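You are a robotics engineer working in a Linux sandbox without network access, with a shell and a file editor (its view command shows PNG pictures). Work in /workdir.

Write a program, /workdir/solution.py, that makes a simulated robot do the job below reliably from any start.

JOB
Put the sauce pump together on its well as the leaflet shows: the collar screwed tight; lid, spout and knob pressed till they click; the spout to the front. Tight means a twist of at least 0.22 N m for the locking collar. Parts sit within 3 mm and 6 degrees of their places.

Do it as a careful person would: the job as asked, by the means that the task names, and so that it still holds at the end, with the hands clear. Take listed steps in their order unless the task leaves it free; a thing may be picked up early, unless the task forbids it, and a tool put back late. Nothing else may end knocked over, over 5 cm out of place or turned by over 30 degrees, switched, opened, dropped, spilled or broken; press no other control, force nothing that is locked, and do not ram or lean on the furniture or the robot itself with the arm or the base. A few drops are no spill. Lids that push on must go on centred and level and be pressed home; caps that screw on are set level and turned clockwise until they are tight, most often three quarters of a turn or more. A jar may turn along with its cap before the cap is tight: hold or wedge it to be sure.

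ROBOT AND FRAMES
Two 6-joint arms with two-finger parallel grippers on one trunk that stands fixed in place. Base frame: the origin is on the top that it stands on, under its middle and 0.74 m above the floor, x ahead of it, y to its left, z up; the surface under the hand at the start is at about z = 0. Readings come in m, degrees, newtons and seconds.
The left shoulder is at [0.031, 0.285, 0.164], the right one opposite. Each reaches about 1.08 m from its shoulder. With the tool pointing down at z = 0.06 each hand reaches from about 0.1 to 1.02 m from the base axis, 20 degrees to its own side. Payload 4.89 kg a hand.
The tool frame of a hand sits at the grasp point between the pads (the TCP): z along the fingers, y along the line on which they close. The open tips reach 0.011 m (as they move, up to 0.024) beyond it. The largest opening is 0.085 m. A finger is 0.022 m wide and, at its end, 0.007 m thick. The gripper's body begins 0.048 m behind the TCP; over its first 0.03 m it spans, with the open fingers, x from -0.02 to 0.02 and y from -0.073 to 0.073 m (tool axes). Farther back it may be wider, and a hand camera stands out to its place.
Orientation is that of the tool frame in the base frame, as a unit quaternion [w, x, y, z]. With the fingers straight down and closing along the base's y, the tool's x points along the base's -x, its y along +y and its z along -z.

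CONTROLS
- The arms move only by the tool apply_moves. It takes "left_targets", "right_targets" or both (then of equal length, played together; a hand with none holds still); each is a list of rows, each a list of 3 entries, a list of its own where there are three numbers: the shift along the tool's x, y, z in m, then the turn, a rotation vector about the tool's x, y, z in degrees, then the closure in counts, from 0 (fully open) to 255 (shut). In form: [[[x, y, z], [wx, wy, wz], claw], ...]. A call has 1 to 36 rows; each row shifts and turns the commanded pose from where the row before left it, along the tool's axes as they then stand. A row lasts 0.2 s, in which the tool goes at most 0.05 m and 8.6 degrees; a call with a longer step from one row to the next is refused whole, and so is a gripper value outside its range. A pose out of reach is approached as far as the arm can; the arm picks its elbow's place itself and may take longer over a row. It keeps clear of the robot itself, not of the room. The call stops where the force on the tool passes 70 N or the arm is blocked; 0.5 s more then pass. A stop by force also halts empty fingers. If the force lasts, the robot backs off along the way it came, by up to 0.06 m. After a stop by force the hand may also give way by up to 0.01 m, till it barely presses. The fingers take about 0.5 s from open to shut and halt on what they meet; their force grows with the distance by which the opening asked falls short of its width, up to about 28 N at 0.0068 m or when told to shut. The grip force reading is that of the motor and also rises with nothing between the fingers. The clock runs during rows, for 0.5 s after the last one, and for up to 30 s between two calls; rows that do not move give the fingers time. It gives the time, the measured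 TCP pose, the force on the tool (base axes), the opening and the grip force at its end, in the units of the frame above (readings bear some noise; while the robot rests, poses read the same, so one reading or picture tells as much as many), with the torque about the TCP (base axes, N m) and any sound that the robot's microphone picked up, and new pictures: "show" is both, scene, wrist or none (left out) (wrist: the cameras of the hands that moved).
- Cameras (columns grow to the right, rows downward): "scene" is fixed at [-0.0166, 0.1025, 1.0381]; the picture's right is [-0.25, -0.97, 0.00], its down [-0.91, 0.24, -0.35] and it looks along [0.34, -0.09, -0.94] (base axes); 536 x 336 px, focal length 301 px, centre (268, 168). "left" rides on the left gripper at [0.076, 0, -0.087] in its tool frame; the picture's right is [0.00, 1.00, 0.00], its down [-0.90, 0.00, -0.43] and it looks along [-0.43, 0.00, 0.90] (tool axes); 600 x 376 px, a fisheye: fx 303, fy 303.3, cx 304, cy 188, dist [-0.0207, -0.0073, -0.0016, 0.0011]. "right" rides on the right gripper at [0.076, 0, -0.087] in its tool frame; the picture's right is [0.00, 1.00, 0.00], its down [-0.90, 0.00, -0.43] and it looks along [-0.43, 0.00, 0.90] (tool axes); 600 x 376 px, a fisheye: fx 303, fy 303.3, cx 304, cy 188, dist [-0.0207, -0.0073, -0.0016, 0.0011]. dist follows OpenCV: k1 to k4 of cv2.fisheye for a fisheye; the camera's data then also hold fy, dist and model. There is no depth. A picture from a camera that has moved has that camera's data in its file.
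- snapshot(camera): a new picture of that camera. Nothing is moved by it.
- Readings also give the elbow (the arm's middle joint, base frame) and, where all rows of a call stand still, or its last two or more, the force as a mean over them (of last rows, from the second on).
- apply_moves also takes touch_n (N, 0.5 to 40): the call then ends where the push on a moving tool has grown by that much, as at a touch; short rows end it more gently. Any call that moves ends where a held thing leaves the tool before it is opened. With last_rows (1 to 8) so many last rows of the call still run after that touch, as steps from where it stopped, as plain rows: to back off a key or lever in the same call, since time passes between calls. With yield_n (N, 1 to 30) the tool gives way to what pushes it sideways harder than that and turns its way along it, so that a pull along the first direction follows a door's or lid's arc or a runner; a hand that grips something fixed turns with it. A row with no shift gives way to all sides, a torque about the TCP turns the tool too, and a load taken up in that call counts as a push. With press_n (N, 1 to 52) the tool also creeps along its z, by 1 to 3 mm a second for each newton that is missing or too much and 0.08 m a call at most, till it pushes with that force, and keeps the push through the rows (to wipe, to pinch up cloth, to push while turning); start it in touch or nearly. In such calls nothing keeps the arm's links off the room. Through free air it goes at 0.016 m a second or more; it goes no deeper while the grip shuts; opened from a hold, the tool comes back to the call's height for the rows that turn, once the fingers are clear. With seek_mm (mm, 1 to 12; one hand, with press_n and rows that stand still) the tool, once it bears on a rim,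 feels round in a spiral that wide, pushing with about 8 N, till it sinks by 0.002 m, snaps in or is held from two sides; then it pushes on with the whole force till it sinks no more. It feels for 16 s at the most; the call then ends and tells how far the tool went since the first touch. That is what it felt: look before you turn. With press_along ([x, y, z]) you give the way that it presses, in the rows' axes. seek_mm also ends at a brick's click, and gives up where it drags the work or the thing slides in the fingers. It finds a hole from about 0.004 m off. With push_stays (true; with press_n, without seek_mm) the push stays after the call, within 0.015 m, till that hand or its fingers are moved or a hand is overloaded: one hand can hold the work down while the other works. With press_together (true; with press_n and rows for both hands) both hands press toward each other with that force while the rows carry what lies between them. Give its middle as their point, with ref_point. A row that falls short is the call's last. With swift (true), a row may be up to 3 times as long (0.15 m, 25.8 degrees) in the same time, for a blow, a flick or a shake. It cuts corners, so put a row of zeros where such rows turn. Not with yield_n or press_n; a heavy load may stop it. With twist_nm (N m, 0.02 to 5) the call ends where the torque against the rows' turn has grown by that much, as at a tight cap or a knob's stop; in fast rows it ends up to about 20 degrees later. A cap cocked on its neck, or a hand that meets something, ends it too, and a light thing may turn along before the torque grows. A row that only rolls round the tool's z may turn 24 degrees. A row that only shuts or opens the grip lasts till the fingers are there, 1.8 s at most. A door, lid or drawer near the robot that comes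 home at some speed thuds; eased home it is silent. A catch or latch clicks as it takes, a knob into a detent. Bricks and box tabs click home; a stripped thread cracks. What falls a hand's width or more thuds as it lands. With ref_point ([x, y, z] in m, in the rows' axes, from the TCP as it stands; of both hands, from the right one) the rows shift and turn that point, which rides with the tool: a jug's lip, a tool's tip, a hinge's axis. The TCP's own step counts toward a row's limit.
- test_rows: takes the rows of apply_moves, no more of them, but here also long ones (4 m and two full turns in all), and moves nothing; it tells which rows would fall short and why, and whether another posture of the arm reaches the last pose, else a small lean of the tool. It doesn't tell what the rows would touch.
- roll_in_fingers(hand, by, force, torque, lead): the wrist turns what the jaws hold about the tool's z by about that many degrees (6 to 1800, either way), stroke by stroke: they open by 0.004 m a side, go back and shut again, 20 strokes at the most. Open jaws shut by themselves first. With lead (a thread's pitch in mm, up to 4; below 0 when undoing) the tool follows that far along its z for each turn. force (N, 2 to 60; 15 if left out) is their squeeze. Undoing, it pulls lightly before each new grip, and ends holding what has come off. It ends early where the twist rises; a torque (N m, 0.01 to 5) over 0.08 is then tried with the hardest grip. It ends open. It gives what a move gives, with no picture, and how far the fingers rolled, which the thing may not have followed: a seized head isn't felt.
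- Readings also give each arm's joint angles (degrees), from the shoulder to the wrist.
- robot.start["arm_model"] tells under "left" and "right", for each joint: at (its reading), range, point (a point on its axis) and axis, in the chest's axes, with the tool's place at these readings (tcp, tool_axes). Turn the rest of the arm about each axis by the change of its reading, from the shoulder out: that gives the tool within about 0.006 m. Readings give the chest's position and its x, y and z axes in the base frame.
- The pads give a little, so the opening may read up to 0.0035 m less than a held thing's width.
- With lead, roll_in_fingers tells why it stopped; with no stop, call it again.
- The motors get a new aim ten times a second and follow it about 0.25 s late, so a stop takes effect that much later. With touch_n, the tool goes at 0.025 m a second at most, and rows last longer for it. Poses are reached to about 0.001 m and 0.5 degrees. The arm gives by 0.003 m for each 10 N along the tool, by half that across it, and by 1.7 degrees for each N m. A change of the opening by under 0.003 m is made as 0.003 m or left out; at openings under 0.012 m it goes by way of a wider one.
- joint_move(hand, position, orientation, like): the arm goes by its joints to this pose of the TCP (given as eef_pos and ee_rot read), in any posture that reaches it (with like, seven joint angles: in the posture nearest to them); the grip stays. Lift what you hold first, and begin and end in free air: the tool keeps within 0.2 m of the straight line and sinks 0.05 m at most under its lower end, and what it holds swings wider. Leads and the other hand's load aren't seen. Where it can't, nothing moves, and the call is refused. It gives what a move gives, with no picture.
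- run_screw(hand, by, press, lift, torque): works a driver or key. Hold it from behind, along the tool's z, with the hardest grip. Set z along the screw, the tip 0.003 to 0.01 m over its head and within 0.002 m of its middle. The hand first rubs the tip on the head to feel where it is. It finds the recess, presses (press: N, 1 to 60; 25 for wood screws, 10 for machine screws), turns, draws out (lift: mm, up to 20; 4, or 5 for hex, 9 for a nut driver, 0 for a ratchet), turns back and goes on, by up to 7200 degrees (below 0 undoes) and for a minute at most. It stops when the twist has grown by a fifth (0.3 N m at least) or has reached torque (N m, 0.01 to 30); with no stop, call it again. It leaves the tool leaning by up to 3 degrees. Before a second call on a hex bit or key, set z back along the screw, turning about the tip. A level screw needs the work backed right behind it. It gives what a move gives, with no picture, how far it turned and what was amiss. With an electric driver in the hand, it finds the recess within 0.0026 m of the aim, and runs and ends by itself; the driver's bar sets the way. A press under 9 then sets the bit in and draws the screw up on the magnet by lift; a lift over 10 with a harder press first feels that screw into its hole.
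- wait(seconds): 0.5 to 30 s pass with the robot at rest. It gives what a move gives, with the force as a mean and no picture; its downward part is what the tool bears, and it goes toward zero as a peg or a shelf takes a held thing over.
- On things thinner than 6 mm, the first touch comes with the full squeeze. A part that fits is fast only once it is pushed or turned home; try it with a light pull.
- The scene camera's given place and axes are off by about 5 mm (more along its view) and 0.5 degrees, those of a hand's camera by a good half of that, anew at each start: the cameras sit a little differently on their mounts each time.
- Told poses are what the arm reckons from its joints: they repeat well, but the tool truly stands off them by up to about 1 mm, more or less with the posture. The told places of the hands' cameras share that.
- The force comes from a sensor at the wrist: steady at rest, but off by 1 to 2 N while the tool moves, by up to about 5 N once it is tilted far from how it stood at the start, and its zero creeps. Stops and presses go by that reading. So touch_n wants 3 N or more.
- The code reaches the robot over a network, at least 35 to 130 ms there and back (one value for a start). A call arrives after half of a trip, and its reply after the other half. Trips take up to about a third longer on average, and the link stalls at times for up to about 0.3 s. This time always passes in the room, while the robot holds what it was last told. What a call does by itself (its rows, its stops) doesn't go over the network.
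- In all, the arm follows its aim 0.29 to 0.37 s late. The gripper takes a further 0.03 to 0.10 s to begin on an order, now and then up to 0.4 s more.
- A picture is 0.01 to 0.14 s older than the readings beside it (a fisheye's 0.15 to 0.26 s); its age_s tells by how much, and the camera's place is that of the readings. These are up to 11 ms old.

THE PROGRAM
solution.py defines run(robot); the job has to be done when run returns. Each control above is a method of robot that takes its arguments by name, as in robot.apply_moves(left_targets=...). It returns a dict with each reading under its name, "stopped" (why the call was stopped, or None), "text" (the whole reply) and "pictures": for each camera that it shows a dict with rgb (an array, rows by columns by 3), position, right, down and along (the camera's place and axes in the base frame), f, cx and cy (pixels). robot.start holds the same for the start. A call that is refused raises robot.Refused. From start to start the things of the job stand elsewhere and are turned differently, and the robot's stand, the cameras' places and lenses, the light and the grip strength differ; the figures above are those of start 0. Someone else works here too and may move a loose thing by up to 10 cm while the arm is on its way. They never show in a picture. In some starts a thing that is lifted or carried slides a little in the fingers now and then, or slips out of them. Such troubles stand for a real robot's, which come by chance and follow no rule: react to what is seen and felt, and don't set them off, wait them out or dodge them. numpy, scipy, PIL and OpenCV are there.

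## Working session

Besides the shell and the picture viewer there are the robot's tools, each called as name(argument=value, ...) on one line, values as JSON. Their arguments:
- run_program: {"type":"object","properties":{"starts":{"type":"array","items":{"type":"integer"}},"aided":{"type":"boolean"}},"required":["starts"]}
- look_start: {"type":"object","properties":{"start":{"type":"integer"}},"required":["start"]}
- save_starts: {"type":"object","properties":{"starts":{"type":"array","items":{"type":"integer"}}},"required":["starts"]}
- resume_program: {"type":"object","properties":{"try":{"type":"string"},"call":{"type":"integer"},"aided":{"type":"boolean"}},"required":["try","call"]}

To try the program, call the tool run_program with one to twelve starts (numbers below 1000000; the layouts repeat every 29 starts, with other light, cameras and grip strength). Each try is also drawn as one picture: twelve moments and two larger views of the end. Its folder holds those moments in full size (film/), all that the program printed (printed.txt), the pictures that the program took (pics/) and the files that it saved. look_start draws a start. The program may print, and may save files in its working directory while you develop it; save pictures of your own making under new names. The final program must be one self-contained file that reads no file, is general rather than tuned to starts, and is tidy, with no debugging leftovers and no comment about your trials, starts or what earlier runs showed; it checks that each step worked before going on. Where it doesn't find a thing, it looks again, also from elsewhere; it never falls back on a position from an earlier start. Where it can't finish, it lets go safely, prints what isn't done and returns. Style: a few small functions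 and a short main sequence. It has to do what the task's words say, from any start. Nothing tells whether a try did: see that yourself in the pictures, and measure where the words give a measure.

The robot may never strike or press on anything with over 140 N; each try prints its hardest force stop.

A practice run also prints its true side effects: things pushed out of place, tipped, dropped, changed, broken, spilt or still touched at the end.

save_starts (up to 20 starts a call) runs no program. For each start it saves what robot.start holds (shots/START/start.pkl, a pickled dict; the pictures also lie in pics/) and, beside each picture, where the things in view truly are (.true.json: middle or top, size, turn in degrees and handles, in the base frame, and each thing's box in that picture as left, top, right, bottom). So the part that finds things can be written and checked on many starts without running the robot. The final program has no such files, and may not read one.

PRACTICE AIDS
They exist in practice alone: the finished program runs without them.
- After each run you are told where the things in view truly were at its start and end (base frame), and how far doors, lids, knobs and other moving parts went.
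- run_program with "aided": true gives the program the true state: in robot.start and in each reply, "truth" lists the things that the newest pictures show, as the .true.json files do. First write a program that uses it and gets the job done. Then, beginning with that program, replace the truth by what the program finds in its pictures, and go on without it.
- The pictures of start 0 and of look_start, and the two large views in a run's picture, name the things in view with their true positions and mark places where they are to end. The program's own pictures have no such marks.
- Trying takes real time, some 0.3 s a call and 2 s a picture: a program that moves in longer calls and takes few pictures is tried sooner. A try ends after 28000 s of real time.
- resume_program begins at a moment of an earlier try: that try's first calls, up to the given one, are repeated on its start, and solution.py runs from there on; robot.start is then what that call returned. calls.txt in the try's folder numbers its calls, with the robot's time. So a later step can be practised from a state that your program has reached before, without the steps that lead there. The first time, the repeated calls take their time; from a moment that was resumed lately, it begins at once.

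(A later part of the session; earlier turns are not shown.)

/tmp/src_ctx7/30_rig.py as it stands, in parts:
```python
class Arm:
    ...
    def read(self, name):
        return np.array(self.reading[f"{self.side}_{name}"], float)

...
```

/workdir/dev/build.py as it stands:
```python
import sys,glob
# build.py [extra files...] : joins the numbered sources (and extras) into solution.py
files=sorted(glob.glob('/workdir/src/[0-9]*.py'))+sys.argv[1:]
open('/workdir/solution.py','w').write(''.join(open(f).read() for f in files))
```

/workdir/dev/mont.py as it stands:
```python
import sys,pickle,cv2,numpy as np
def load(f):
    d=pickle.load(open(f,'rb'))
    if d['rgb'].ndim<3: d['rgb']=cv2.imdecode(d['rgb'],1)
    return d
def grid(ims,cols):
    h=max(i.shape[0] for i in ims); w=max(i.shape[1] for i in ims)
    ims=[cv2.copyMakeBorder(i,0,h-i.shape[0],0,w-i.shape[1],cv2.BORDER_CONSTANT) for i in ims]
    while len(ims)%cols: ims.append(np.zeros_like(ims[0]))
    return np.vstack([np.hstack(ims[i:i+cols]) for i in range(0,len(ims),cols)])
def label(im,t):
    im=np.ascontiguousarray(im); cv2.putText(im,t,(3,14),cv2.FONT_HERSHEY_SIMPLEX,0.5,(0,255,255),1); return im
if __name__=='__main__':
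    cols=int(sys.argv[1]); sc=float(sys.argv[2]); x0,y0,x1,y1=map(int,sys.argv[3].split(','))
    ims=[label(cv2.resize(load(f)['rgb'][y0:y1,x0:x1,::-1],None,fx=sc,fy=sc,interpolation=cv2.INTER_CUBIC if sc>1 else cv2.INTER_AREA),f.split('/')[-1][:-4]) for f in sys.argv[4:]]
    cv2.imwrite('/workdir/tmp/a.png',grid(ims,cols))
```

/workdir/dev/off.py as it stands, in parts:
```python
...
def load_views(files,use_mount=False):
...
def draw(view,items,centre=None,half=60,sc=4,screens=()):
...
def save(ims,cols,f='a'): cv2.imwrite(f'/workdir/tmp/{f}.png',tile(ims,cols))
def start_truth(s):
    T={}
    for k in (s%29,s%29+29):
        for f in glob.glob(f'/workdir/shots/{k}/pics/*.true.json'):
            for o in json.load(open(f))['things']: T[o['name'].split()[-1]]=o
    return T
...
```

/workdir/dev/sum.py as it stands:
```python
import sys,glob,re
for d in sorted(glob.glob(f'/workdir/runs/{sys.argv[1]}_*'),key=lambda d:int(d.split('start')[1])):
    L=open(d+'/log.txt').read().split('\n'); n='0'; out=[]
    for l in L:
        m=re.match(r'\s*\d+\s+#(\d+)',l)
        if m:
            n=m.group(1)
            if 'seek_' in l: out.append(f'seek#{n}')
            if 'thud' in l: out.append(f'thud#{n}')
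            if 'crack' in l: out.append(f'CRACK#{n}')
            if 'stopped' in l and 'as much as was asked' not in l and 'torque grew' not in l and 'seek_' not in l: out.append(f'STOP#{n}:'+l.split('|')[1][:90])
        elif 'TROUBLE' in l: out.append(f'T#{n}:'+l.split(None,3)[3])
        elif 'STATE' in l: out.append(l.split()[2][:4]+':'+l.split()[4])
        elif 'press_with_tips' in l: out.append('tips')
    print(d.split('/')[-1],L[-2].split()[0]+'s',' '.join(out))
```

View /workdir/runs/041_start20/pics/000_scene.png

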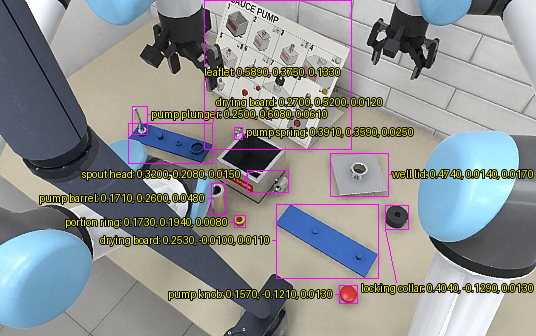

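```bash
cd /workdir; python3 - <<'E'
exec(open('/workdir/dev/off.py').read())
for k,o in start_truth(20).items(): print(k,{a:b for a,b in o.items() if a not in('box',)})
E
grep -v "  view\|  #" runs/035_start20/log.txt | cut -c1-200 | head -50; ls runs/035_start20 | head -80 | tr '\n' ' '
```

```text
barrel {'name': 'pump barrel', 'centre': [0.171, 0.26, 0.048], 'size': [0.041, 0.041, 0.095], 'yaw': 49.0, 'tilt': 0, 'foot_top_z': [0.0, 0.095]}
ball {'name': 'valve ball', 'centre': [0.172, 0.542, 0.008], 'size': [0.016, 0.016, 0.016], 'yaw': 169.0, 'tilt': 0, 'foot_top_z': [0.0, 0.016]}
spring {'name': 'pump spring', 'centre': [0.391, 0.359, 0.025], 'size': [0.022, 0.022, 0.05], 'yaw': -13.0, 'tilt': 0, 'foot_top_z': [0.0, 0.05]}
plunger {'name': 'pump plunger', 'centre': [0.25, 0.608, 0.061], 'size': [0.024, 0.024, 0.105], 'yaw': -77.0, 'tilt': 0, 'foot_top_z': [0.008, 0.113]}
ring {'name': 'portion ring', 'centre': [0.173, 0.194, 0.008], 'size': [0.025, 0.025, 0.015], 'yaw': 147.0, 'tilt': 0, 'foot_top_z': [0.0, 0.015]}
lid {'name': 'well lid', 'centre': [0.474, 0.014, 0.017], 'size': [0.13, 0.13, 0.033], 'yaw': 130.0, 'tilt': 0, 'foot_top_z': [0.0, 0.033]}
collar {'name': 'locking collar', 'centre': [0.404, -0.129, 0.013], 'size': [0.051, 0.051, 0.025], 'yaw': 150.0, 'tilt': 0, 'foot_top_z': [0.0, 0.025]}
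head {'name': 'spout head', 'centre': [0.32, 0.208, 0.015], 'size': [0.028, 0.113, 0.043], 'yaw': 16.0, 'tilt': 102, 'foot_top_z': [-0.005, 0.035]}
knob {'name': 'pump knob', 'centre': [0.157, -0.121, 0.013], 'size': [0.038, 0.038, 0.026], 'yaw': -27.0, 'tilt': 0, 'foot_top_z': [0.0, 0.026]}
leaflet {'name': 'leaflet', 'centre': [0.589, 0.375, 0.133], 'size': [0.42, 0.193, 0.265], 'yaw': -96.0, 'tilt': 0, 'foot_top_z': [0.0, 0.265]}
board {'name': 'drying board', 'centre': [0.253, -0.01, 0.011], 'size': [0.25, 0.07, 0.022], 'yaw': -90.0, 'tilt': 0, 'foot_top_z': [0.0, 0.022]}
   76 found 6 {'leaflet': 0.54, 'well': 0.59, 'board': 0.7, 'other board': 0.66, 'lid': 0.63, 'knob': 0.57, 'ring': 0.49, 'collar': 0.57, 'barrel': 0.51, 'spout': 0.21, 'plunger': 0.4, 'spring': 0.49,
  342 found 18 {'leaflet': 0.56, 'well': 0.73, 'board': 0.82, 'other board': 0.8, 'lid': 0.68, 'knob': 0.78, 'ring': 0.8, 'collar': 0.65, 'barrel': 0.61, 'spout': 0.41, 'plunger': 0.49, 'spring': 0.68
  342 STATE survey call 34 MB 414
  342 [(array([0.003 , 0.0028, 0.0035]), array([ 0.0006,  0.0003, -0.0002])), (array([-0.0039,  0.0016, -0.0059]), array([-0.0006, -0.0003,  0.0002]))] [308.  249.8   0. ] t0.0 y-0
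  342 > move_aside aside_spout
  342 > locate see_spout
  378 search spout 2 0.0 None TRUE [320. 208.  15.] t102 y16.0 foot -0.005
  388 search spout 3 0.26 [292.6 189.7  21.4] t0.0 y159 TRUE [320. 208.  15.] t102 y16.0 foot -0.005
  410 search spout 2 0.32 [292.2 191.4  21.6] t0.0 y139 TRUE [320. 208.  15.] t102 y16.0 foot -0.005
  434 search spout 7 0.28 [306.  202.   21.4] t0.0 y116 TRUE [320. 208.  15.] t102 y16.0 foot -0.005
  451 search spout 2 0.0 None TRUE [320. 208.  15.] t102 y16.0 foot -0.005
  479 search spout 11 0.31 [304.4 206.7  22.4] t16.2 y122 TRUE [320. 208.  15.] t102 y16.0 foot -0.005
  494 search spout 2 0.0 None TRUE [320. 208.  15.] t102 y16.0 foot -0.005
  533 search spout 12 0.29 [300.2 202.5  20.1] t17.7 y128 TRUE [320. 208.  15.] t102 y16.0 foot -0.005
  549 search spout 2 0.3 [292.6 175.1   9.7] t90.0 y-21 TRUE [320. 208.  15.] t102 y16.0 foot -0.005
  584 search spout 12 0.28 [296.6 203.9  21. ] t0.0 y123 TRUE [320. 208.  15.] t102 y16.0 foot -0.005
  599 search spout 2 0.0 None TRUE [320. 208.  15.] t102 y16.0 foot -0.005
  636 search spout 12 0.3 [303.4 202.3  21.3] t0.0 y122 TRUE [320. 208.  15.] t102 y16.0 foot -0.005
  636 TROUBLE locate the spout was not found
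  636 > move_aside aside_spout
  636 > locate see_spout
  652 search spout 2 0.29 [354.1 170.3   9.7] t90.0 y-162 TRUE [320. 208.  15.] t102 y16.0 foot -0.005
  660 search spout 3 0.25 [290.6 197.6  21.4] t0.0 y126 TRUE [320. 208.  15.] t102 y16.0 foot -0.005
  680 search spout 5 0.37 [317.6 205.3  22. ] t0.0 y95 TRUE [320. 208.  15.] t102 y16.0 foot -0.005
  693 search spout 2 0.38 [314.3 208.   21.4] t0.0 y97 TRUE [320. 208.  15.] t102 y16.0 foot -0.005
  695 plan spout ('left', 'hand tilt', 15, 'held', '[-1.3  0.  38.9] t165.0 y-0', 0.016)
  700 still_there True TRUE [320. 208.  15.] t102 y16.0 foot -0.005
  708 TROUBLE move_aside the spout is not in the left hand
  713 > move_aside aside_spout
  713 > locate see_spout
  720 search spout 1 0.18 [293.5 194.4  21.5] t0.0 y126 TRUE [316. 208.  15.] t104 y18.0 foot -0.006
  735 search spout 3 0.26 [292.9 204.7  21.4] t0.0 y123 TRUE [316. 208.  15.] t104 y18.0 foot -0.006
  746 search spout 2 0.0 None TRUE [316. 208.  15.] t104 y18.0 foot -0.006
  770 search spout 8 0.29 [292.9 205.2  21.3] t0.0 y123 TRUE [316. 208.  15.] t104 y18.0 foot -0.006
  784 search spout 2 0.27 [345.6 176.5   9.7] t90.0 y-149 TRUE [316. 208.  15.] t104 y18.0 foot -0.006
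  822 search spout 12 0.38 [312.9 206.9  26. ] t9.2 y99 TRUE [316. 208.  15.] t104 y18.0 foot -0.006
  842 search spout 2 0.33 [284.5 189.4  19.7] t9.8 y150 TRUE [316. 208.  15.] t104 y18.0 foot -0.006
  843 plan spout ('left', 'hand tilt', 20, 'held', '[-8.3  0.  39.3] t150.0 y-49', 0.016)
  850 still_there True TRUE [316. 208.  15.] t104 y18.0 foot -0.006
  860 TROUBLE move_aside the spout is not in the left hand
  865 > move_aside aside_spout
  865 > locate see_spout
  875 search spout 1 0.17 [301.4 125.5  21.5] t0.0 y-116 TRUE [314. 208.  15.] t101 y25.0 foot -0.005
  889 search spout 3 0.28 [301.4 200.5  21.5] t0.0 y125 TRUE [314. 208.  15.] t101 y25.0 foot -0.005
  906 search spout 2 0.31 [354.6 171.8   9.9] t90.0 y-156 TRUE [314. 208.  15.] t101 y25.0 foot -0.005
  929 search spout 8 0.37 [308.4 212.7  28.6] t19.6 y108 TRUE [314. 208.  15.] t101 y25.0 foot -0.005
  944 search spout 2 0.0 None TRUE [314. 208.  15.] t101 y25.0 foot -0.005
  986 search spout 12 0.41 [306.9 209.9  19.6] t11.8 y104 TRUE [314. 208.  15.] t101 y25.0 foot -0.005
 1005 search spout 2 0.0 None TRUE [314. 208.  15.] t101 y25.0 foot -0.005
 1044 search spout 12 0.35 [314.  207.7  24. ] t3.7 y106 TRUE [314. 208.  15.] t101 y25.0 foot -0.005
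calls.txt film film.png log.txt pics printed.txt solution.py state_survey.pkl v001_survey.pkl v002_survey.pkl v003_survey.pkl v004_survey.pkl v005_survey.pkl v006_survey.pkl v007_survey.pkl v008_survey.pkl v009_survey.pkl v010_survey.pkl v011_survey.pkl v012_survey.pkl v013_survey.pkl v014_survey.pkl v015_survey.pkl v016_survey.pkl v017_survey.pkl v018_survey.pkl v019_see_spout.pkl v020_see_spout.pkl v021_see_spout.pkl v022_see_spout.pkl v023_see_spout.pkl v024_see_spout.pkl v025_see_spout.pkl v026_see_spout.pkl v027_see_spout.pkl v028_see_spout.pkl v029_see_spout.pkl v030_see_spout.pkl v031_see_spout.pkl v032_see_spout.pkl v033_see_spout.pkl v034_see_spout.pkl v035_see_spout.pkl v036_see_spout.pkl v037_see_spout.pkl v038_see_spout.pkl v039_see_spout.pkl v040_see_spout.pkl v041_see_spout.pkl v042_see_spout.pkl v043_see_spout.pkl v044_see_spout.pkl v045_see_spout.pkl v046_see_spout.pkl v047_see_spout.pkl v048_see_spout.pkl v049_see_spout.pkl v050_see_spout.pkl v051_see_spout.pkl v052_see_spout.pkl v053_see_spout.pkl v054_see_spout.pkl v055_see_spout.pkl v056_aside_spout.pkl v057_see_spout.pkl v058_see_spout.pkl v059_see_spout.pkl v060_see_spout.pkl v061_see_spout.pkl v062_see_spout.pkl v063_see_spout.pkl v064_see_spout.pkl v065_see_spout.pkl v066_see_spout.pkl v067_see_spout.pkl v068_see_spout.pkl v069_see_spout.pkl v070_see_spout.pkl v071_see_spout.pkl v072_see_spout.pkl 
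```

```bash
cd /workdir; cat > dev/t56.py <<'E'
exec(open('/workdir/dev/off.py').read())
run=sys.argv[1]; c=np.array(eval(sys.argv[2])); fs=[glob.glob(f'/workdir/runs/{run}/v{int(n):03d}_*')[0] for n in sys.argv[3:]]
V=load_views(fs,True)
save([draw(v,[],c,110,2) for v in V],3)
E
python3 dev/t56.py 035_start20 "(0.32,0.2,0.02)" 11 12 15 19 20 22 23 26 27
```

```text
(no output)
```

View /workdir/tmp/a.png

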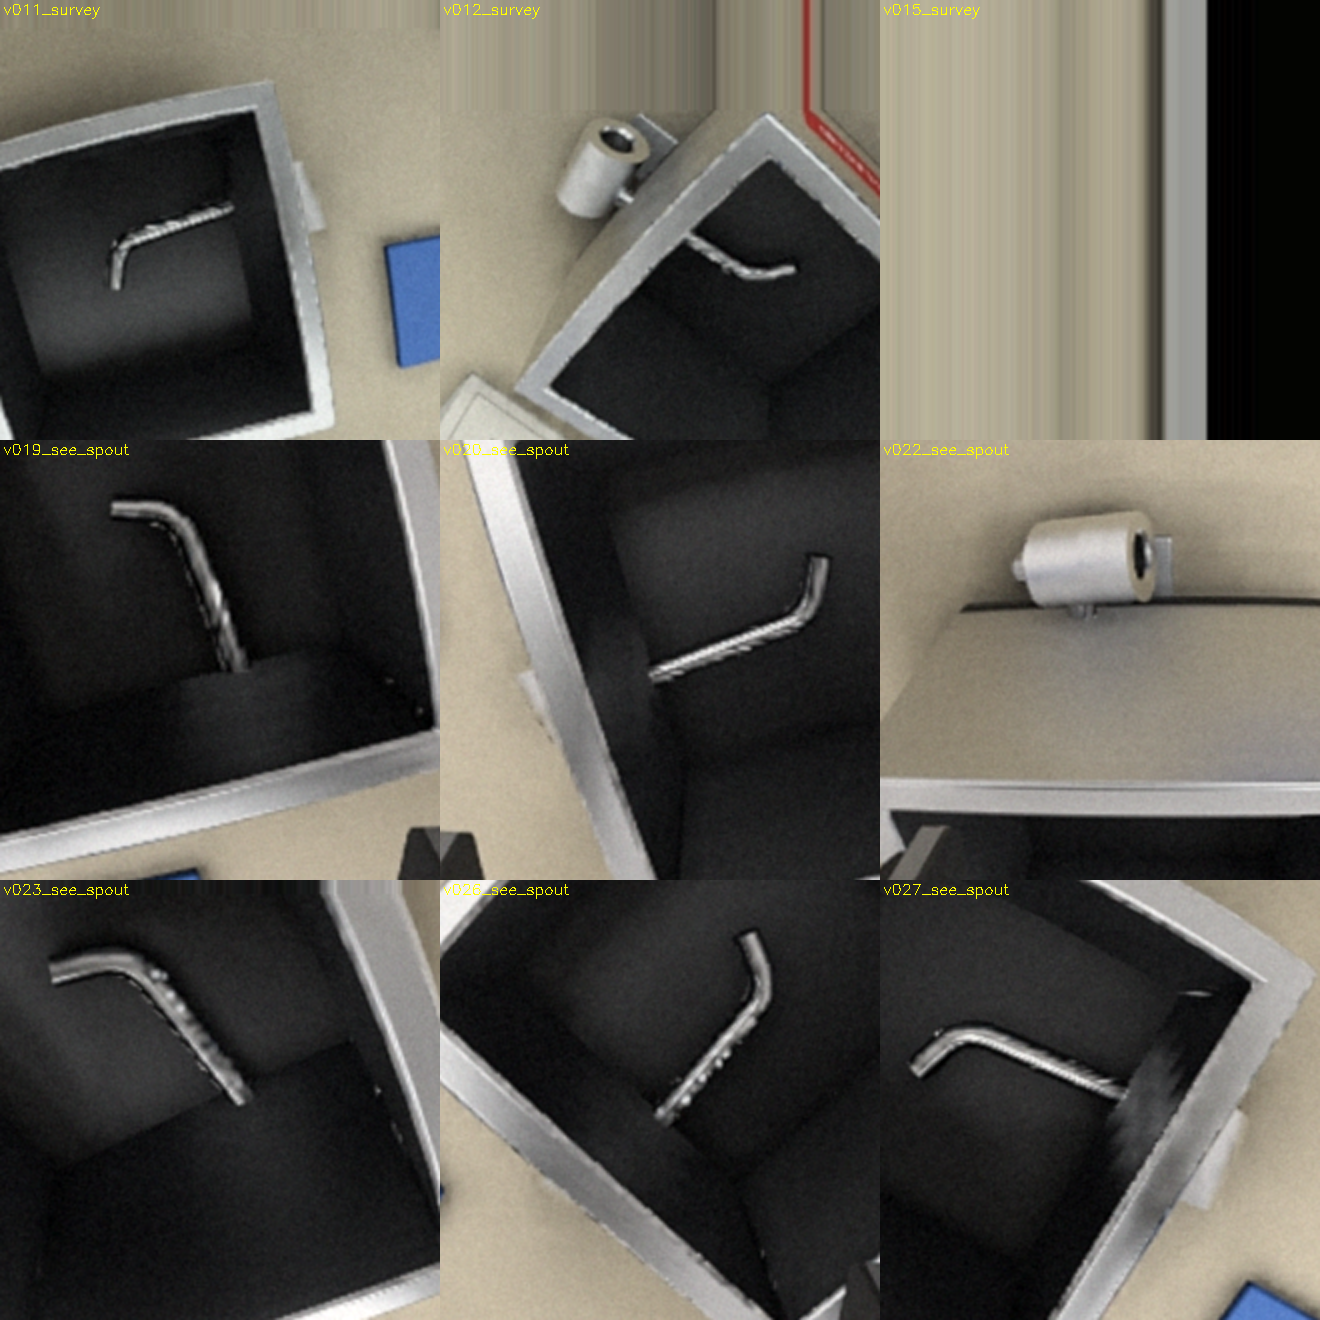

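```bash
cd /workdir; python3 dev/build.py dev/rec.py; python3 -c "
import ast;ast.parse(open('solution.py').read())"
```

```text
(no output)
```

run_program(starts=[118,117,120,122,123,124,125,126], aided=true)

```text
start 118: the program ran to its end; ended at 1117 s after 453 calls; force stops 0; side effects: none; picture: runs/042_start118/film.png
truly, at the start (base frame, m): pump barrel middle [0.346, 0.234, 0.048], turned -63.0 degrees; valve ball middle [0.335, 0.039, 0.016], turned 29.0 degrees; pump spring middle [0.145, 0.043, 0.025], turned -172.0 degrees; pump plunger middle [0.251, 0.311, 0.061], turned -119.0 degrees; portion ring middle [0.401, -0.083, 0.008], turned 84.0 degrees; well lid middle [0.404, -0.212, 0.017], turned -93.0 degrees; locking collar middle [0.423, -0.358, 0.013], turned -21.0 degrees; spout head middle [0.078, -0.203, 0.01], turned -106.0 degrees; pump knob middle [0.259, -0.111, 0.013], turned -177.0 degrees; leaflet middle [0.6, 0.065, 0.133], turned -89.0 degrees; drying board middle [0.253, -0.26, 0.011], turned -90.0 degrees
truly, at the end (base frame, m): pump plunger middle [0.308, -0.001, 0.151], turned -154.0 degrees; portion ring middle [0.308, 0.0, 0.147], turned 91.0 degrees; well lid middle [0.308, 0.0, 0.109], turned -90.0 degrees; locking collar middle [0.308, 0.0, 0.127], turned 28.0 degrees; spout head middle [0.266, -0.001, 0.21], turned -89.0 degrees; pump knob middle [0.308, -0.001, 0.235], turned 33.0 degrees; leaflet middle [0.6, 0.065, 0.133], turned -89.0 degrees; drying board middle [0.253, -0.26, 0.011], turned -90.0 degrees; drying board middle [0.207, 0.232, 0.012], turned -119.0 degrees
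T#47 neither hand can take the ball
T#59 neither hand can take the ball
The pump is put together.

start 117: the program ran to its end; ended at 937 s after 398 calls; force stops 0; side effects: none; picture: runs/042_start117/film.png
truly, at the start (base frame, m): pump barrel middle [0.328, 0.409, 0.048], turned -9.0 degrees; valve ball middle [0.177, 0.08, 0.008], turned -1.0 degrees; pump spring middle [0.284, 0.433, 0.011], turned -84.0 degrees; pump plunger middle [0.221, 0.486, 0.061], turned -88.0 degrees; portion ring middle [0.378, -0.244, 0.008], turned 135.0 degrees; well lid middle [0.429, -0.124, 0.017], turned -81.0 degrees; locking collar middle [0.134, 0.179, 0.013], turned -29.0 degrees; spout head middle [0.066, -0.214, 0.01], turned -83.0 degrees; pump knob middle [0.139, -0.173, 0.013], turned -131.0 degrees; leaflet middle [0.56, 0.219, 0.133], turned -94.0 degrees; drying board middle [0.253, -0.11, 0.011], turned -90.0 degrees; drying board middle [0.224, 0.396, 0.012], turned -88.0 degrees
truly, at the end (base frame, m): pump plunger middle [0.308, 0.15, 0.151], turned -150.0 degrees; portion ring middle [0.308, 0.15, 0.147], turned -180.0 degrees; well lid middle [0.308, 0.15, 0.109], turned -90.0 degrees; locking collar middle [0.308, 0.15, 0.127], turned -55.0 degrees; spout head middle [0.265, 0.15, 0.21], turned -90.0 degrees; pump knob middle [0.308, 0.15, 0.235], turned -115.0 degrees; leaflet middle [0.56, 0.219, 0.133], turned -94.0 degrees; drying board middle [0.224, 0.396, 0.012], turned -88.0 degrees; drying board middle [0.253, -0.11, 0.011], turned -90.0 degrees
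The pump is put together.

start 120: the program ran to its end; ended at 1067 s after 456 calls; force stops 0; side effects: none; picture: runs/042_start120/film.png
truly, at the start (base frame, m): pump barrel middle [0.345, 0.282, 0.048], turned 33.0 degrees; valve ball middle [0.318, -0.043, 0.016], turned 9.0 degrees; pump spring middle [0.107, -0.027, 0.025], turned -179.0 degrees; pump plunger middle [0.245, 0.299, 0.061], turned -84.0 degrees; portion ring middle [0.341, -0.384, 0.008], turned 102.0 degrees; well lid middle [0.439, -0.271, 0.017], turned -91.0 degrees; locking collar middle [0.422, 0.0, 0.013], turned -65.0 degrees; spout head middle [0.142, -0.167, 0.01], turned 54.0 degrees; pump knob middle [0.354, -0.464, 0.013], turned -158.0 degrees; leaflet middle [0.621, -0.097, 0.133], turned -91.0 degrees
truly, at the end (base frame, m): pump plunger middle [0.308, -0.05, 0.151], turned -163.0 degrees; portion ring middle [0.308, -0.05, 0.147], turned 162.0 degrees; well lid middle [0.308, -0.05, 0.109], turned -90.0 degrees; locking collar middle [0.308, -0.05, 0.127], turned -84.0 degrees; spout head middle [0.266, -0.05, 0.21], turned -90.0 degrees; pump knob middle [0.309, -0.05, 0.235], turned 152.0 degrees; leaflet middle [0.621, -0.097, 0.133], turned -91.0 degrees; drying board middle [0.253, -0.31, 0.011], turned -90.0 degrees; drying board middle [0.254, 0.209, 0.012], turned -84.0 degrees
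T#92 the barrel is not in the left hand
T#108 the barrel is not in the left hand
The pump is put together.

start 122: the program ran to its end; ended at 942 s after 409 calls; force stops 0; side effects: none; picture: runs/042_start122/film.png
truly, at the start (base frame, m): pump barrel middle [0.368, 0.301, 0.048], turned 94.0 degrees; valve ball middle [0.364, 0.07, 0.008], turned -23.0 degrees; pump spring middle [0.419, 0.447, 0.025], turned 118.0 degrees; pump plunger middle [0.244, 0.489, 0.061], turned -111.0 degrees; portion ring middle [0.088, -0.045, 0.008], turned -54.0 degrees; well lid middle [0.435, -0.109, 0.017], turned -14.0 degrees; locking collar middle [0.18, 0.198, 0.013], turned 135.0 degrees; spout head middle [0.25, -0.241, 0.01], turned 10.0 degrees; pump knob middle [0.116, 0.075, 0.021], turned -166.0 degrees; drying board middle [0.212, 0.405, 0.012], turned -111.0 degrees; leaflet middle [0.554, 0.228, 0.133], turned -89.0 degrees; drying board middle [0.178, -0.016, 0.011], turned -73.0 degrees
truly, at the end (base frame, m): pump plunger middle [0.308, 0.15, 0.151], turned -68.0 degrees; portion ring middle [0.308, 0.15, 0.147], turned -68.0 degrees; well lid middle [0.308, 0.15, 0.109], turned 0.0 degrees; locking collar middle [0.308, 0.15, 0.127], turned 111.0 degrees; spout head middle [0.265, 0.15, 0.209], turned -90.0 degrees; pump knob middle [0.308, 0.15, 0.235], turned -165.0 degrees; leaflet middle [0.554, 0.228, 0.133], turned -89.0 degrees; drying board middle [0.178, -0.016, 0.011], turned -73.0 degrees; drying board middle [0.212, 0.405, 0.012], turned -111.0 degrees
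The pump is put together.

start 123: the program ran to its end; ended at 1096 s after 469 calls; force stops 0; side effects: none; picture: runs/042_start123/film.png
truly, at the start (base frame, m): pump barrel middle [0.374, 0.389, 0.048], turned 148.0 degrees; valve ball middle [0.315, 0.228, 0.016], turned -111.0 degrees; pump spring middle [0.194, 0.247, 0.025], turned 159.0 degrees; pump plunger middle [0.273, 0.583, 0.061], turned -91.0 degrees; portion ring middle [0.132, -0.216, 0.008], turned 40.0 degrees; well lid middle [0.375, -0.08, 0.017], turned -137.0 degrees; locking collar middle [0.395, 0.119, 0.013], turned -94.0 degrees; spout head middle [0.115, 0.037, 0.01], turned 160.0 degrees; pump knob middle [0.308, 0.095, 0.013], turned 26.0 degrees; leaflet middle [0.602, 0.147, 0.133], turned -90.0 degrees; drying board middle [0.272, 0.493, 0.012], turned -91.0 degrees; drying board middle [0.198, -0.001, 0.011], turned -102.0 degrees
truly, at the end (base frame, m): pump plunger middle [0.307, 0.25, 0.151], turned -8.0 degrees; portion ring middle [0.307, 0.251, 0.147], turned 91.0 degrees; well lid middle [0.307, 0.251, 0.109], turned -90.0 degrees; locking collar middle [0.307, 0.251, 0.127], turned -100.0 degrees; spout head middle [0.265, 0.251, 0.209], turned -91.0 degrees; pump knob middle [0.307, 0.25, 0.235], turned 27.0 degrees; leaflet middle [0.602, 0.147, 0.133], turned -90.0 degrees; drying board middle [0.272, 0.493, 0.012], turned -91.0 degrees; drying board middle [0.198, -0.001, 0.011], turned -102.0 degrees
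T#64 the lid is not in the right hand
tips
The pump is put together.

start 124: the program ran to its end; ended at 1050 s after 426 calls; force stops 0; side effects: none; picture: runs/042_start124/film.png
truly, at the start (base frame, m): pump barrel middle [0.388, 0.324, 0.048], turned -14.0 degrees; valve ball middle [0.429, 0.252, 0.008], turned -37.0 degrees; pump spring middle [0.429, 0.169, 0.025], turned -112.0 degrees; pump plunger middle [0.235, 0.458, 0.061], turned -105.0 degrees; portion ring middle [0.18, 0.018, 0.008], turned -14.0 degrees; well lid middle [0.379, -0.015, 0.017], turned -89.0 degrees; locking collar middle [0.341, -0.229, 0.013], turned 169.0 degrees; spout head middle [0.205, 0.117, 0.01], turned 72.0 degrees; pump knob middle [0.112, -0.186, 0.013], turned 64.0 degrees; leaflet middle [0.599, 0.231, 0.133], turned -86.0 degrees
truly, at the end (base frame, m): pump plunger middle [0.309, 0.15, 0.151], turned 59.0 degrees; portion ring middle [0.308, 0.15, 0.147], turned -14.0 degrees; well lid middle [0.308, 0.15, 0.109], turned -90.0 degrees; locking collar middle [0.308, 0.15, 0.127], turned -156.0 degrees; spout head middle [0.266, 0.15, 0.209], turned -89.0 degrees; pump knob middle [0.308, 0.15, 0.235], turned 139.0 degrees; leaflet middle [0.599, 0.231, 0.133], turned -86.0 degrees; drying board middle [0.212, 0.371, 0.012], turned -105.0 degrees; drying board middle [0.253, -0.11, 0.011], turned -90.0 degrees
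T#362 the knob is not in the left hand
The pump is put together.

start 125: the program ran to its end; ended at 952 s after 406 calls; force stops 0; side effects: none; picture: runs/042_start125/film.png
truly, at the start (base frame, m): pump barrel middle [0.243, 0.264, 0.048], turned 148.0 degrees; valve ball middle [0.286, 0.556, 0.008], turned -114.0 degrees; pump spring middle [0.288, 0.405, 0.011], turned -178.0 degrees; pump plunger middle [0.221, 0.523, 0.061], turned -91.0 degrees; portion ring middle [0.371, -0.17, 0.008], turned -153.0 degrees; well lid middle [0.404, -0.06, 0.017], turned -4.0 degrees; locking collar middle [0.436, 0.165, 0.013], turned -133.0 degrees; spout head middle [0.152, 0.16, 0.01], turned 83.0 degrees; pump knob middle [0.209, -0.286, 0.013], turned 169.0 degrees; leaflet middle [0.606, 0.178, 0.133], turned -92.0 degrees; drying board middle [0.22, 0.433, 0.012], turned -91.0 degrees; drying board middle [0.253, -0.11, 0.011], turned -90.0 degrees
truly, at the end (base frame, m): pump plunger middle [0.307, 0.15, 0.151], turned -127.0 degrees; portion ring middle [0.308, 0.15, 0.147], turned -122.0 degrees; well lid middle [0.308, 0.15, 0.109], turned 0.0 degrees; locking collar middle [0.308, 0.15, 0.127], turned -142.0 degrees; spout head middle [0.265, 0.15, 0.209], turned -90.0 degrees; pump knob middle [0.307, 0.15, 0.235], turned -175.0 degrees; leaflet middle [0.606, 0.178, 0.133], turned -92.0 degrees; drying board middle [0.253, -0.11, 0.011], turned -90.0 degrees
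The pump is put together.

start 126: the program ran to its end; ended at 1683 s after 634 calls; force stops 0; side effects: none; picture: runs/042_start126/film.png
truly, at the start (base frame, m): pump barrel middle [0.314, 0.237, 0.048], turned -143.0 degrees; valve ball middle [0.416, 0.178, 0.008], turned -11.0 degrees; pump spring middle [0.115, 0.198, 0.025], turned -92.0 degrees; pump plunger middle [0.236, 0.481, 0.061], turned -97.0 degrees; portion ring middle [0.303, -0.05, 0.008], turned 158.0 degrees; well lid middle [0.384, -0.164, 0.017], turned -167.0 degrees; locking collar middle [0.114, 0.086, 0.013], turned 18.0 degrees; spout head middle [0.101, -0.249, 0.01], turned -94.0 degrees; pump knob middle [0.154, -0.007, 0.013], turned 99.0 degrees; leaflet middle [0.526, 0.197, 0.133], turned -101.0 degrees; drying board middle [0.225, 0.391, 0.012], turned -97.0 degrees; drying board middle [0.203, -0.16, 0.011], turned -90.0 degrees
truly, at the end (base frame, m): pump plunger middle [0.258, 0.099, 0.151], turned -167.0 degrees; portion ring middle [0.258, 0.1, 0.147], turned 173.0 degrees; well lid middle [0.258, 0.1, 0.109], turned -90.0 degrees; locking collar middle [0.258, 0.1, 0.127], turned 23.0 degrees; spout head middle [0.215, 0.1, 0.209], turned -90.0 degrees; pump knob middle [0.258, 0.099, 0.235], turned 83.0 degrees; leaflet middle [0.526, 0.197, 0.133], turned -101.0 degrees; drying board middle [0.225, 0.391, 0.012], turned -97.0 degrees; drying board middle [0.203, -0.16, 0.011], turned -90.0 degrees
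T#81 the ball was not found
T#189 the ball was not found
T#232 the ball was not found
T#280 the ball was not found
The pump is put together.
```

```bash
cd /workdir; python3 dev/sum.py 042; grep -v "  view\|  #" runs/042_start126/log.txt | cut -c1-250 | head -75
```

```text
042_start117 1278s surv:33 lid:65 barr:92 thud#108 ball:112 spri:129 plun:157 coll:198 scre:254 ring:294 spou:343 knob:378
042_start118 1560s surv:33 T#47:neither hand can take the ball T#59:neither hand can take the ball lid:108 barr:135 thud#151 ball:155 spri:173 plun:199 coll:239 scre:295 ring:335 spou:384 seek#407 knob:433
042_start120 1450s surv:33 lid:81 STOP#92: stopped in row 8 (left hand): the held thing left the tool; the commanded pose is now the T#92:the barrel is not in the left hand STOP#108: stopped in row 6 (left hand): the held thing left the tool; the commanded pose is now the T#108:the barrel is not in the left hand seek#134 barr:143 thud#159 ball:163 spri:181 plun:207 coll:247 scre:305 ring:347 spou:397 knob:436
042_start122 1322s surv:34 lid:65 barr:92 ball:112 spri:131 plun:159 coll:201 scre:263 ring:302 spou:355 knob:389
042_start123 1580s surv:35 STOP#64: stopped in row 6 (right hand): the held thing left the tool; the commanded pose is now th T#64:the lid is not in the right hand lid:101 barr:128 thud#144 ball:148 spri:166 plun:195 seek#229 coll:237 scre:293 tips ring:351 seek#387 STOP#410: the right forearm leant on something, up to 46 N / hardest press of base, trunk or arm so spou:415 knob:450
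042_start124 1432s surv:33 lid:67 barr:94 thud#110 ball:114 spri:131 plun:160 coll:200 scre:262 ring:303 spou:351 T#362:the knob is not in the left hand knob:406
042_start125 1337s surv:34 lid:66 barr:93 thud#110 ball:114 spri:133 plun:164 coll:204 scre:260 ring:301 spou:353 knob:386
042_start126 2253s T#80:the ball was not found surv:81 lid:114 barr:141 T#188:the ball was not found T#231:the ball was not found T#279:the ball was not found thud#329 ball:333 spri:351 plun:380 coll:421 scre:483 ring:523 spou:578 knob:614
   67 found 6 {'leaflet': 0.54, 'well': 0.65, 'board': 0.8, 'other board': 0.72, 'lid': 0.6, 'knob': 0.71, 'ring': 0.67, 'collar': 0.63, 'barrel': 0.59, 'spout': 0.53, 'plunger': 0.52, 'spring': 0.56, 'ball': 0.22}
  213 found 18 {'leaflet': 0.62, 'well': 0.77, 'board': 0.8, 'other board': 0.79, 'lid': 0.69, 'knob': 0.78, 'ring': 0.8, 'collar': 0.69, 'barrel': 0.61, 'spout': 0.54, 'plunger': 0.52, 'spring': 0.63, 'ball': 0.25}
  213 > locate see_ball
  235 search ball 2 0.22 [116.3 376.4   8. ] t0.0 y-0 TRUE [416. 178.   8.] t30 y-11.0 foot -0.005
  242 search ball 3 0.0 None TRUE [416. 178.   8.] t30 y-11.0 foot -0.005
  253 search ball 5 0.22 [104.8 363.3   8.1] t0.0 y-0 TRUE [416. 178.   8.] t30 y-11.0 foot -0.005
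  273 search ball 8 0.23 [104.8 363.4   8.1] t0.0 y-0 TRUE [416. 178.   8.] t30 y-11.0 foot -0.005
  304 search ball 12 0.26 [ 99.  477.6   8.1] t0.0 y-0 TRUE [416. 178.   8.] t30 y-11.0 foot -0.005
  316 search ball 2 0.13 [115.8 466.5   8.7] t0.0 y-1 TRUE [416. 178.   8.] t30 y-11.0 foot -0.005
  346 search ball 12 0.22 [277.5  53.3  16.1] t0.0 y-1 TRUE [416. 178.   8.] t30 y-11.0 foot -0.005
  385 search ball 12 0.21 [281.1  50.   13.9] t0.0 y-1 TRUE [416. 178.   8.] t30 y-11.0 foot -0.005
  385 TROUBLE locate the ball was not found
  385 STATE survey call 81 MB 591
  385 [(array([ 0.0005,  0.0018, -0.003 ]), array([ 0.0001, -0.    , -0.0002])), (array([ 0.0021, -0.0012,  0.0015]), array([-0.0001,  0.    , -0.0001]))] [257.8  99.5   0. ] t0.0 y-0
  385 > fit_part lid
  385 > locate see_lid
  398 search lid 2 0.72 [ 383.5 -164.5   16. ] t0.1 y13 TRUE [ 384. -164.   17.] t0 y-167.0 foot 0.0
  398 plan lid ('right', 'hand tilt', 0, 'held', '[-0.   0.  35.1] t180.0 y90', 0.016)
  404 still_there True TRUE [ 384. -164.   17.] t0 y-167.0 foot 0.0
  424 > measure_held held_lid
  460 best_fit 2 [258.1 100.1 112. ] t0.2 y90 -> [257.7  99.8 111.5] t1.0 y90 0.53 ['TRUE [258. 100. 129.] t0 y-90.0 foot 0.112']
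  461 best_fit 2 [258.1 100.1 112. ] t0.2 y90 -> [257.7  99.8 111.5] t1.0 y90 0.53 ['TRUE [258. 100. 129.] t0 y-90.0 foot 0.112']
  476 lower True -0.4
  497 > inspect on_lid
  511 best_fit 2 [257.5  99.7  92. ] t0.2 y90 -> [257.6  99.9  91.3] t0.3 y89 0.54 ['TRUE [258. 100. 109.] t0 y-90.0 foot 0.092']
  511 STATE lid call 114 MB 591
  511 > fit_part barrel
  511 > locate see_barrel
  525 search barrel 2 0.5 [313.8 236.4  47.5] t0.1 y-1 TRUE [314. 237.  48.] t0 y-143.0 foot 0.0
  525 plan barrel ('left', 'hand tilt', 0, 'held', '[ -0.    0.  105.5] t180.0 y165', 0.016)
  530 still_there True TRUE [314. 237.  48.] t0 y-143.0 foot 0.0
  551 > measure_held held_barrel
  563 best_fit 2 [258.2  98.9 139.2] t0.1 y-30 -> [257.9  98.7 140. ] t0.5 y-30 0.47 ['TRUE [258. 100. 186.] t0 y-172.0 foot 0.139']
  563 best_fit 2 [258.2  98.9 139.2] t0.1 y-30 -> [257.7  98.9 140. ] t0.4 y-30 0.47 ['TRUE [258. 100. 186.] t0 y-172.0 foot 0.139']
  583 lower True -0.2
  589 > inspect on_barrel
  600 best_fit 2 [256.7 100.4  40.5] t0.2 y-30 -> [257.4 100.2  39.7] t0.2 y-30 0.36 ['TRUE [258. 100.  88.] t0 y-171.0 foot 0.04']
  600 STATE barrel call 141 MB 591
  600 > fit_part ball
  600 > locate see_ball
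  609 search ball 1 0.02 [  72.8 -498.     8. ] t0.0 y-0 TRUE [416. 178.   8.] t30 y-11.0 foot -0.005
  626 search ball 3 0.26 [  58.4 -491.7    8.1] t0.0 y-0 
  642 search ball 2 0.09 [  65.9 -503.3    8.1] t0.0 y-0 
  669 search ball 8 0.21 [  98.3 -480.9    8.3] t0.0 y-0 
  696 search ball 12 0.21 [130.2 424.5   8.1] t0.0 y-0 TRUE [416. 178.   8.] t30 y-11.0 foot -0.005
  728 search ball 12 0.26 [ 45.9 352.    8.2] t0.0 y-0 TRUE [416. 178.   8.] t30 y-11.0 foot -0.005
  740 search ball 2 0.18 [ 43.9 350.2   8.2] t0.0 y-0 TRUE [416. 178.   8.] t30 y-11.0 foot -0.005
  766 search ball 12 0.19 [118.3 462.8   8.1] t0.0 y-0 TRUE [416. 178.   8.] t30 y-11.0 foot -0.005
  766 TROUBLE locate the ball was not found
  766 > fit_part ball
  766 > locate see_ball
  774 search ball 1 0.0 None TRUE [416. 178.   8.] t30 y-11.0 foot -0.005
  793 search ball 3 0.07 [271.2  72.9  16. ] t0.0 y-1 
  816 search ball 6 0.2 [110.7 474.8   8.6] t0.0 y-0 TRUE [416. 178.   8.] t30 y-11.0 foot -0.005
  846 search ball 10 0.28 [105.8 477.4   8.1] t0.0 y-0 TRUE [416. 178.   8.] t30 y-11.0 foot -0.005
  860 search ball 2 0.16 [104.1 477.6   8.1] t0.0 y-0 TRUE [416. 178.   8.] t30 y-11.0 foot -0.005
  883 search ball 12 0.2 [107.7 474.7   8.1] t0.0 y-0 TRUE [416. 178.   8.] t30 y-11.0 foot -0.005
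  910 search ball 12 0.25 [  88.  -484.5    8. ] t0.0 y-0 TRUE [416. 178.   8.] t30 y-11.0 foot -0.005
  910 TROUBLE locate the ball was not found
  910 > fit_part ball
  910 > locate see_ball
  924 search ball 2 0.16 [ 101.4 -479.5    8.2] t0.0 y-0 TRUE [416. 178.   8.] t30 y-11.0 foot -0.005
  934 search ball 3 0.0 None TRUE [416. 178.   8.] t30 y-11.0 foot -0.005
  945 search ball 5 0.21 [   5.9 -467.7    8.2] t0.0 y-0 TRUE [416. 178.   8.] t30 y-11.0 foot -0.005
  965 search ball 8 0.25 [129.6 443.3   8.1] t0.0 y-0 TRUE [416. 178.   8.] t30 y-11.0 foot -0.005
  996 search ball 12 0.25 [131.7 405.6   8.2] t0.0 y-0 TRUE [416. 178.   8.] t30 y-11.0 foot -0.005
 1017 search ball 2 0.22 [131.  405.7   8.2] t0.0 y-0 TRUE [416. 178.   8.] t30 y-11.0 foot -0.005
 1043 search ball 12 0.25 [130.7 405.1   8.1] t0.0 y-0 TRUE [416. 178.   8.] t30 y-11.0 foot -0.005
 1074 search ball 12 0.22 [130.7 405.1   8.1] t0.0 y-0 
 1074 TROUBLE locate the ball was not found
 1074 > fit_part ball
 1074 > locate see_ball
 1079 search ball 1 0.0 None TRUE [416. 178.   8.] t30 y-11.0 foot -0.005
 1097 search ball 3 0.14 [128.9 438.8   8. ] t0.0 y-0 TRUE [416. 178.   8.] t30 y-11.0 foot -0.005
 1128 search ball 6 0.17 [ 94.1 487.7   8. ] t0.0 y-0 TRUE [416. 178.   8.] t30 y-11.0 foot -0.005
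```

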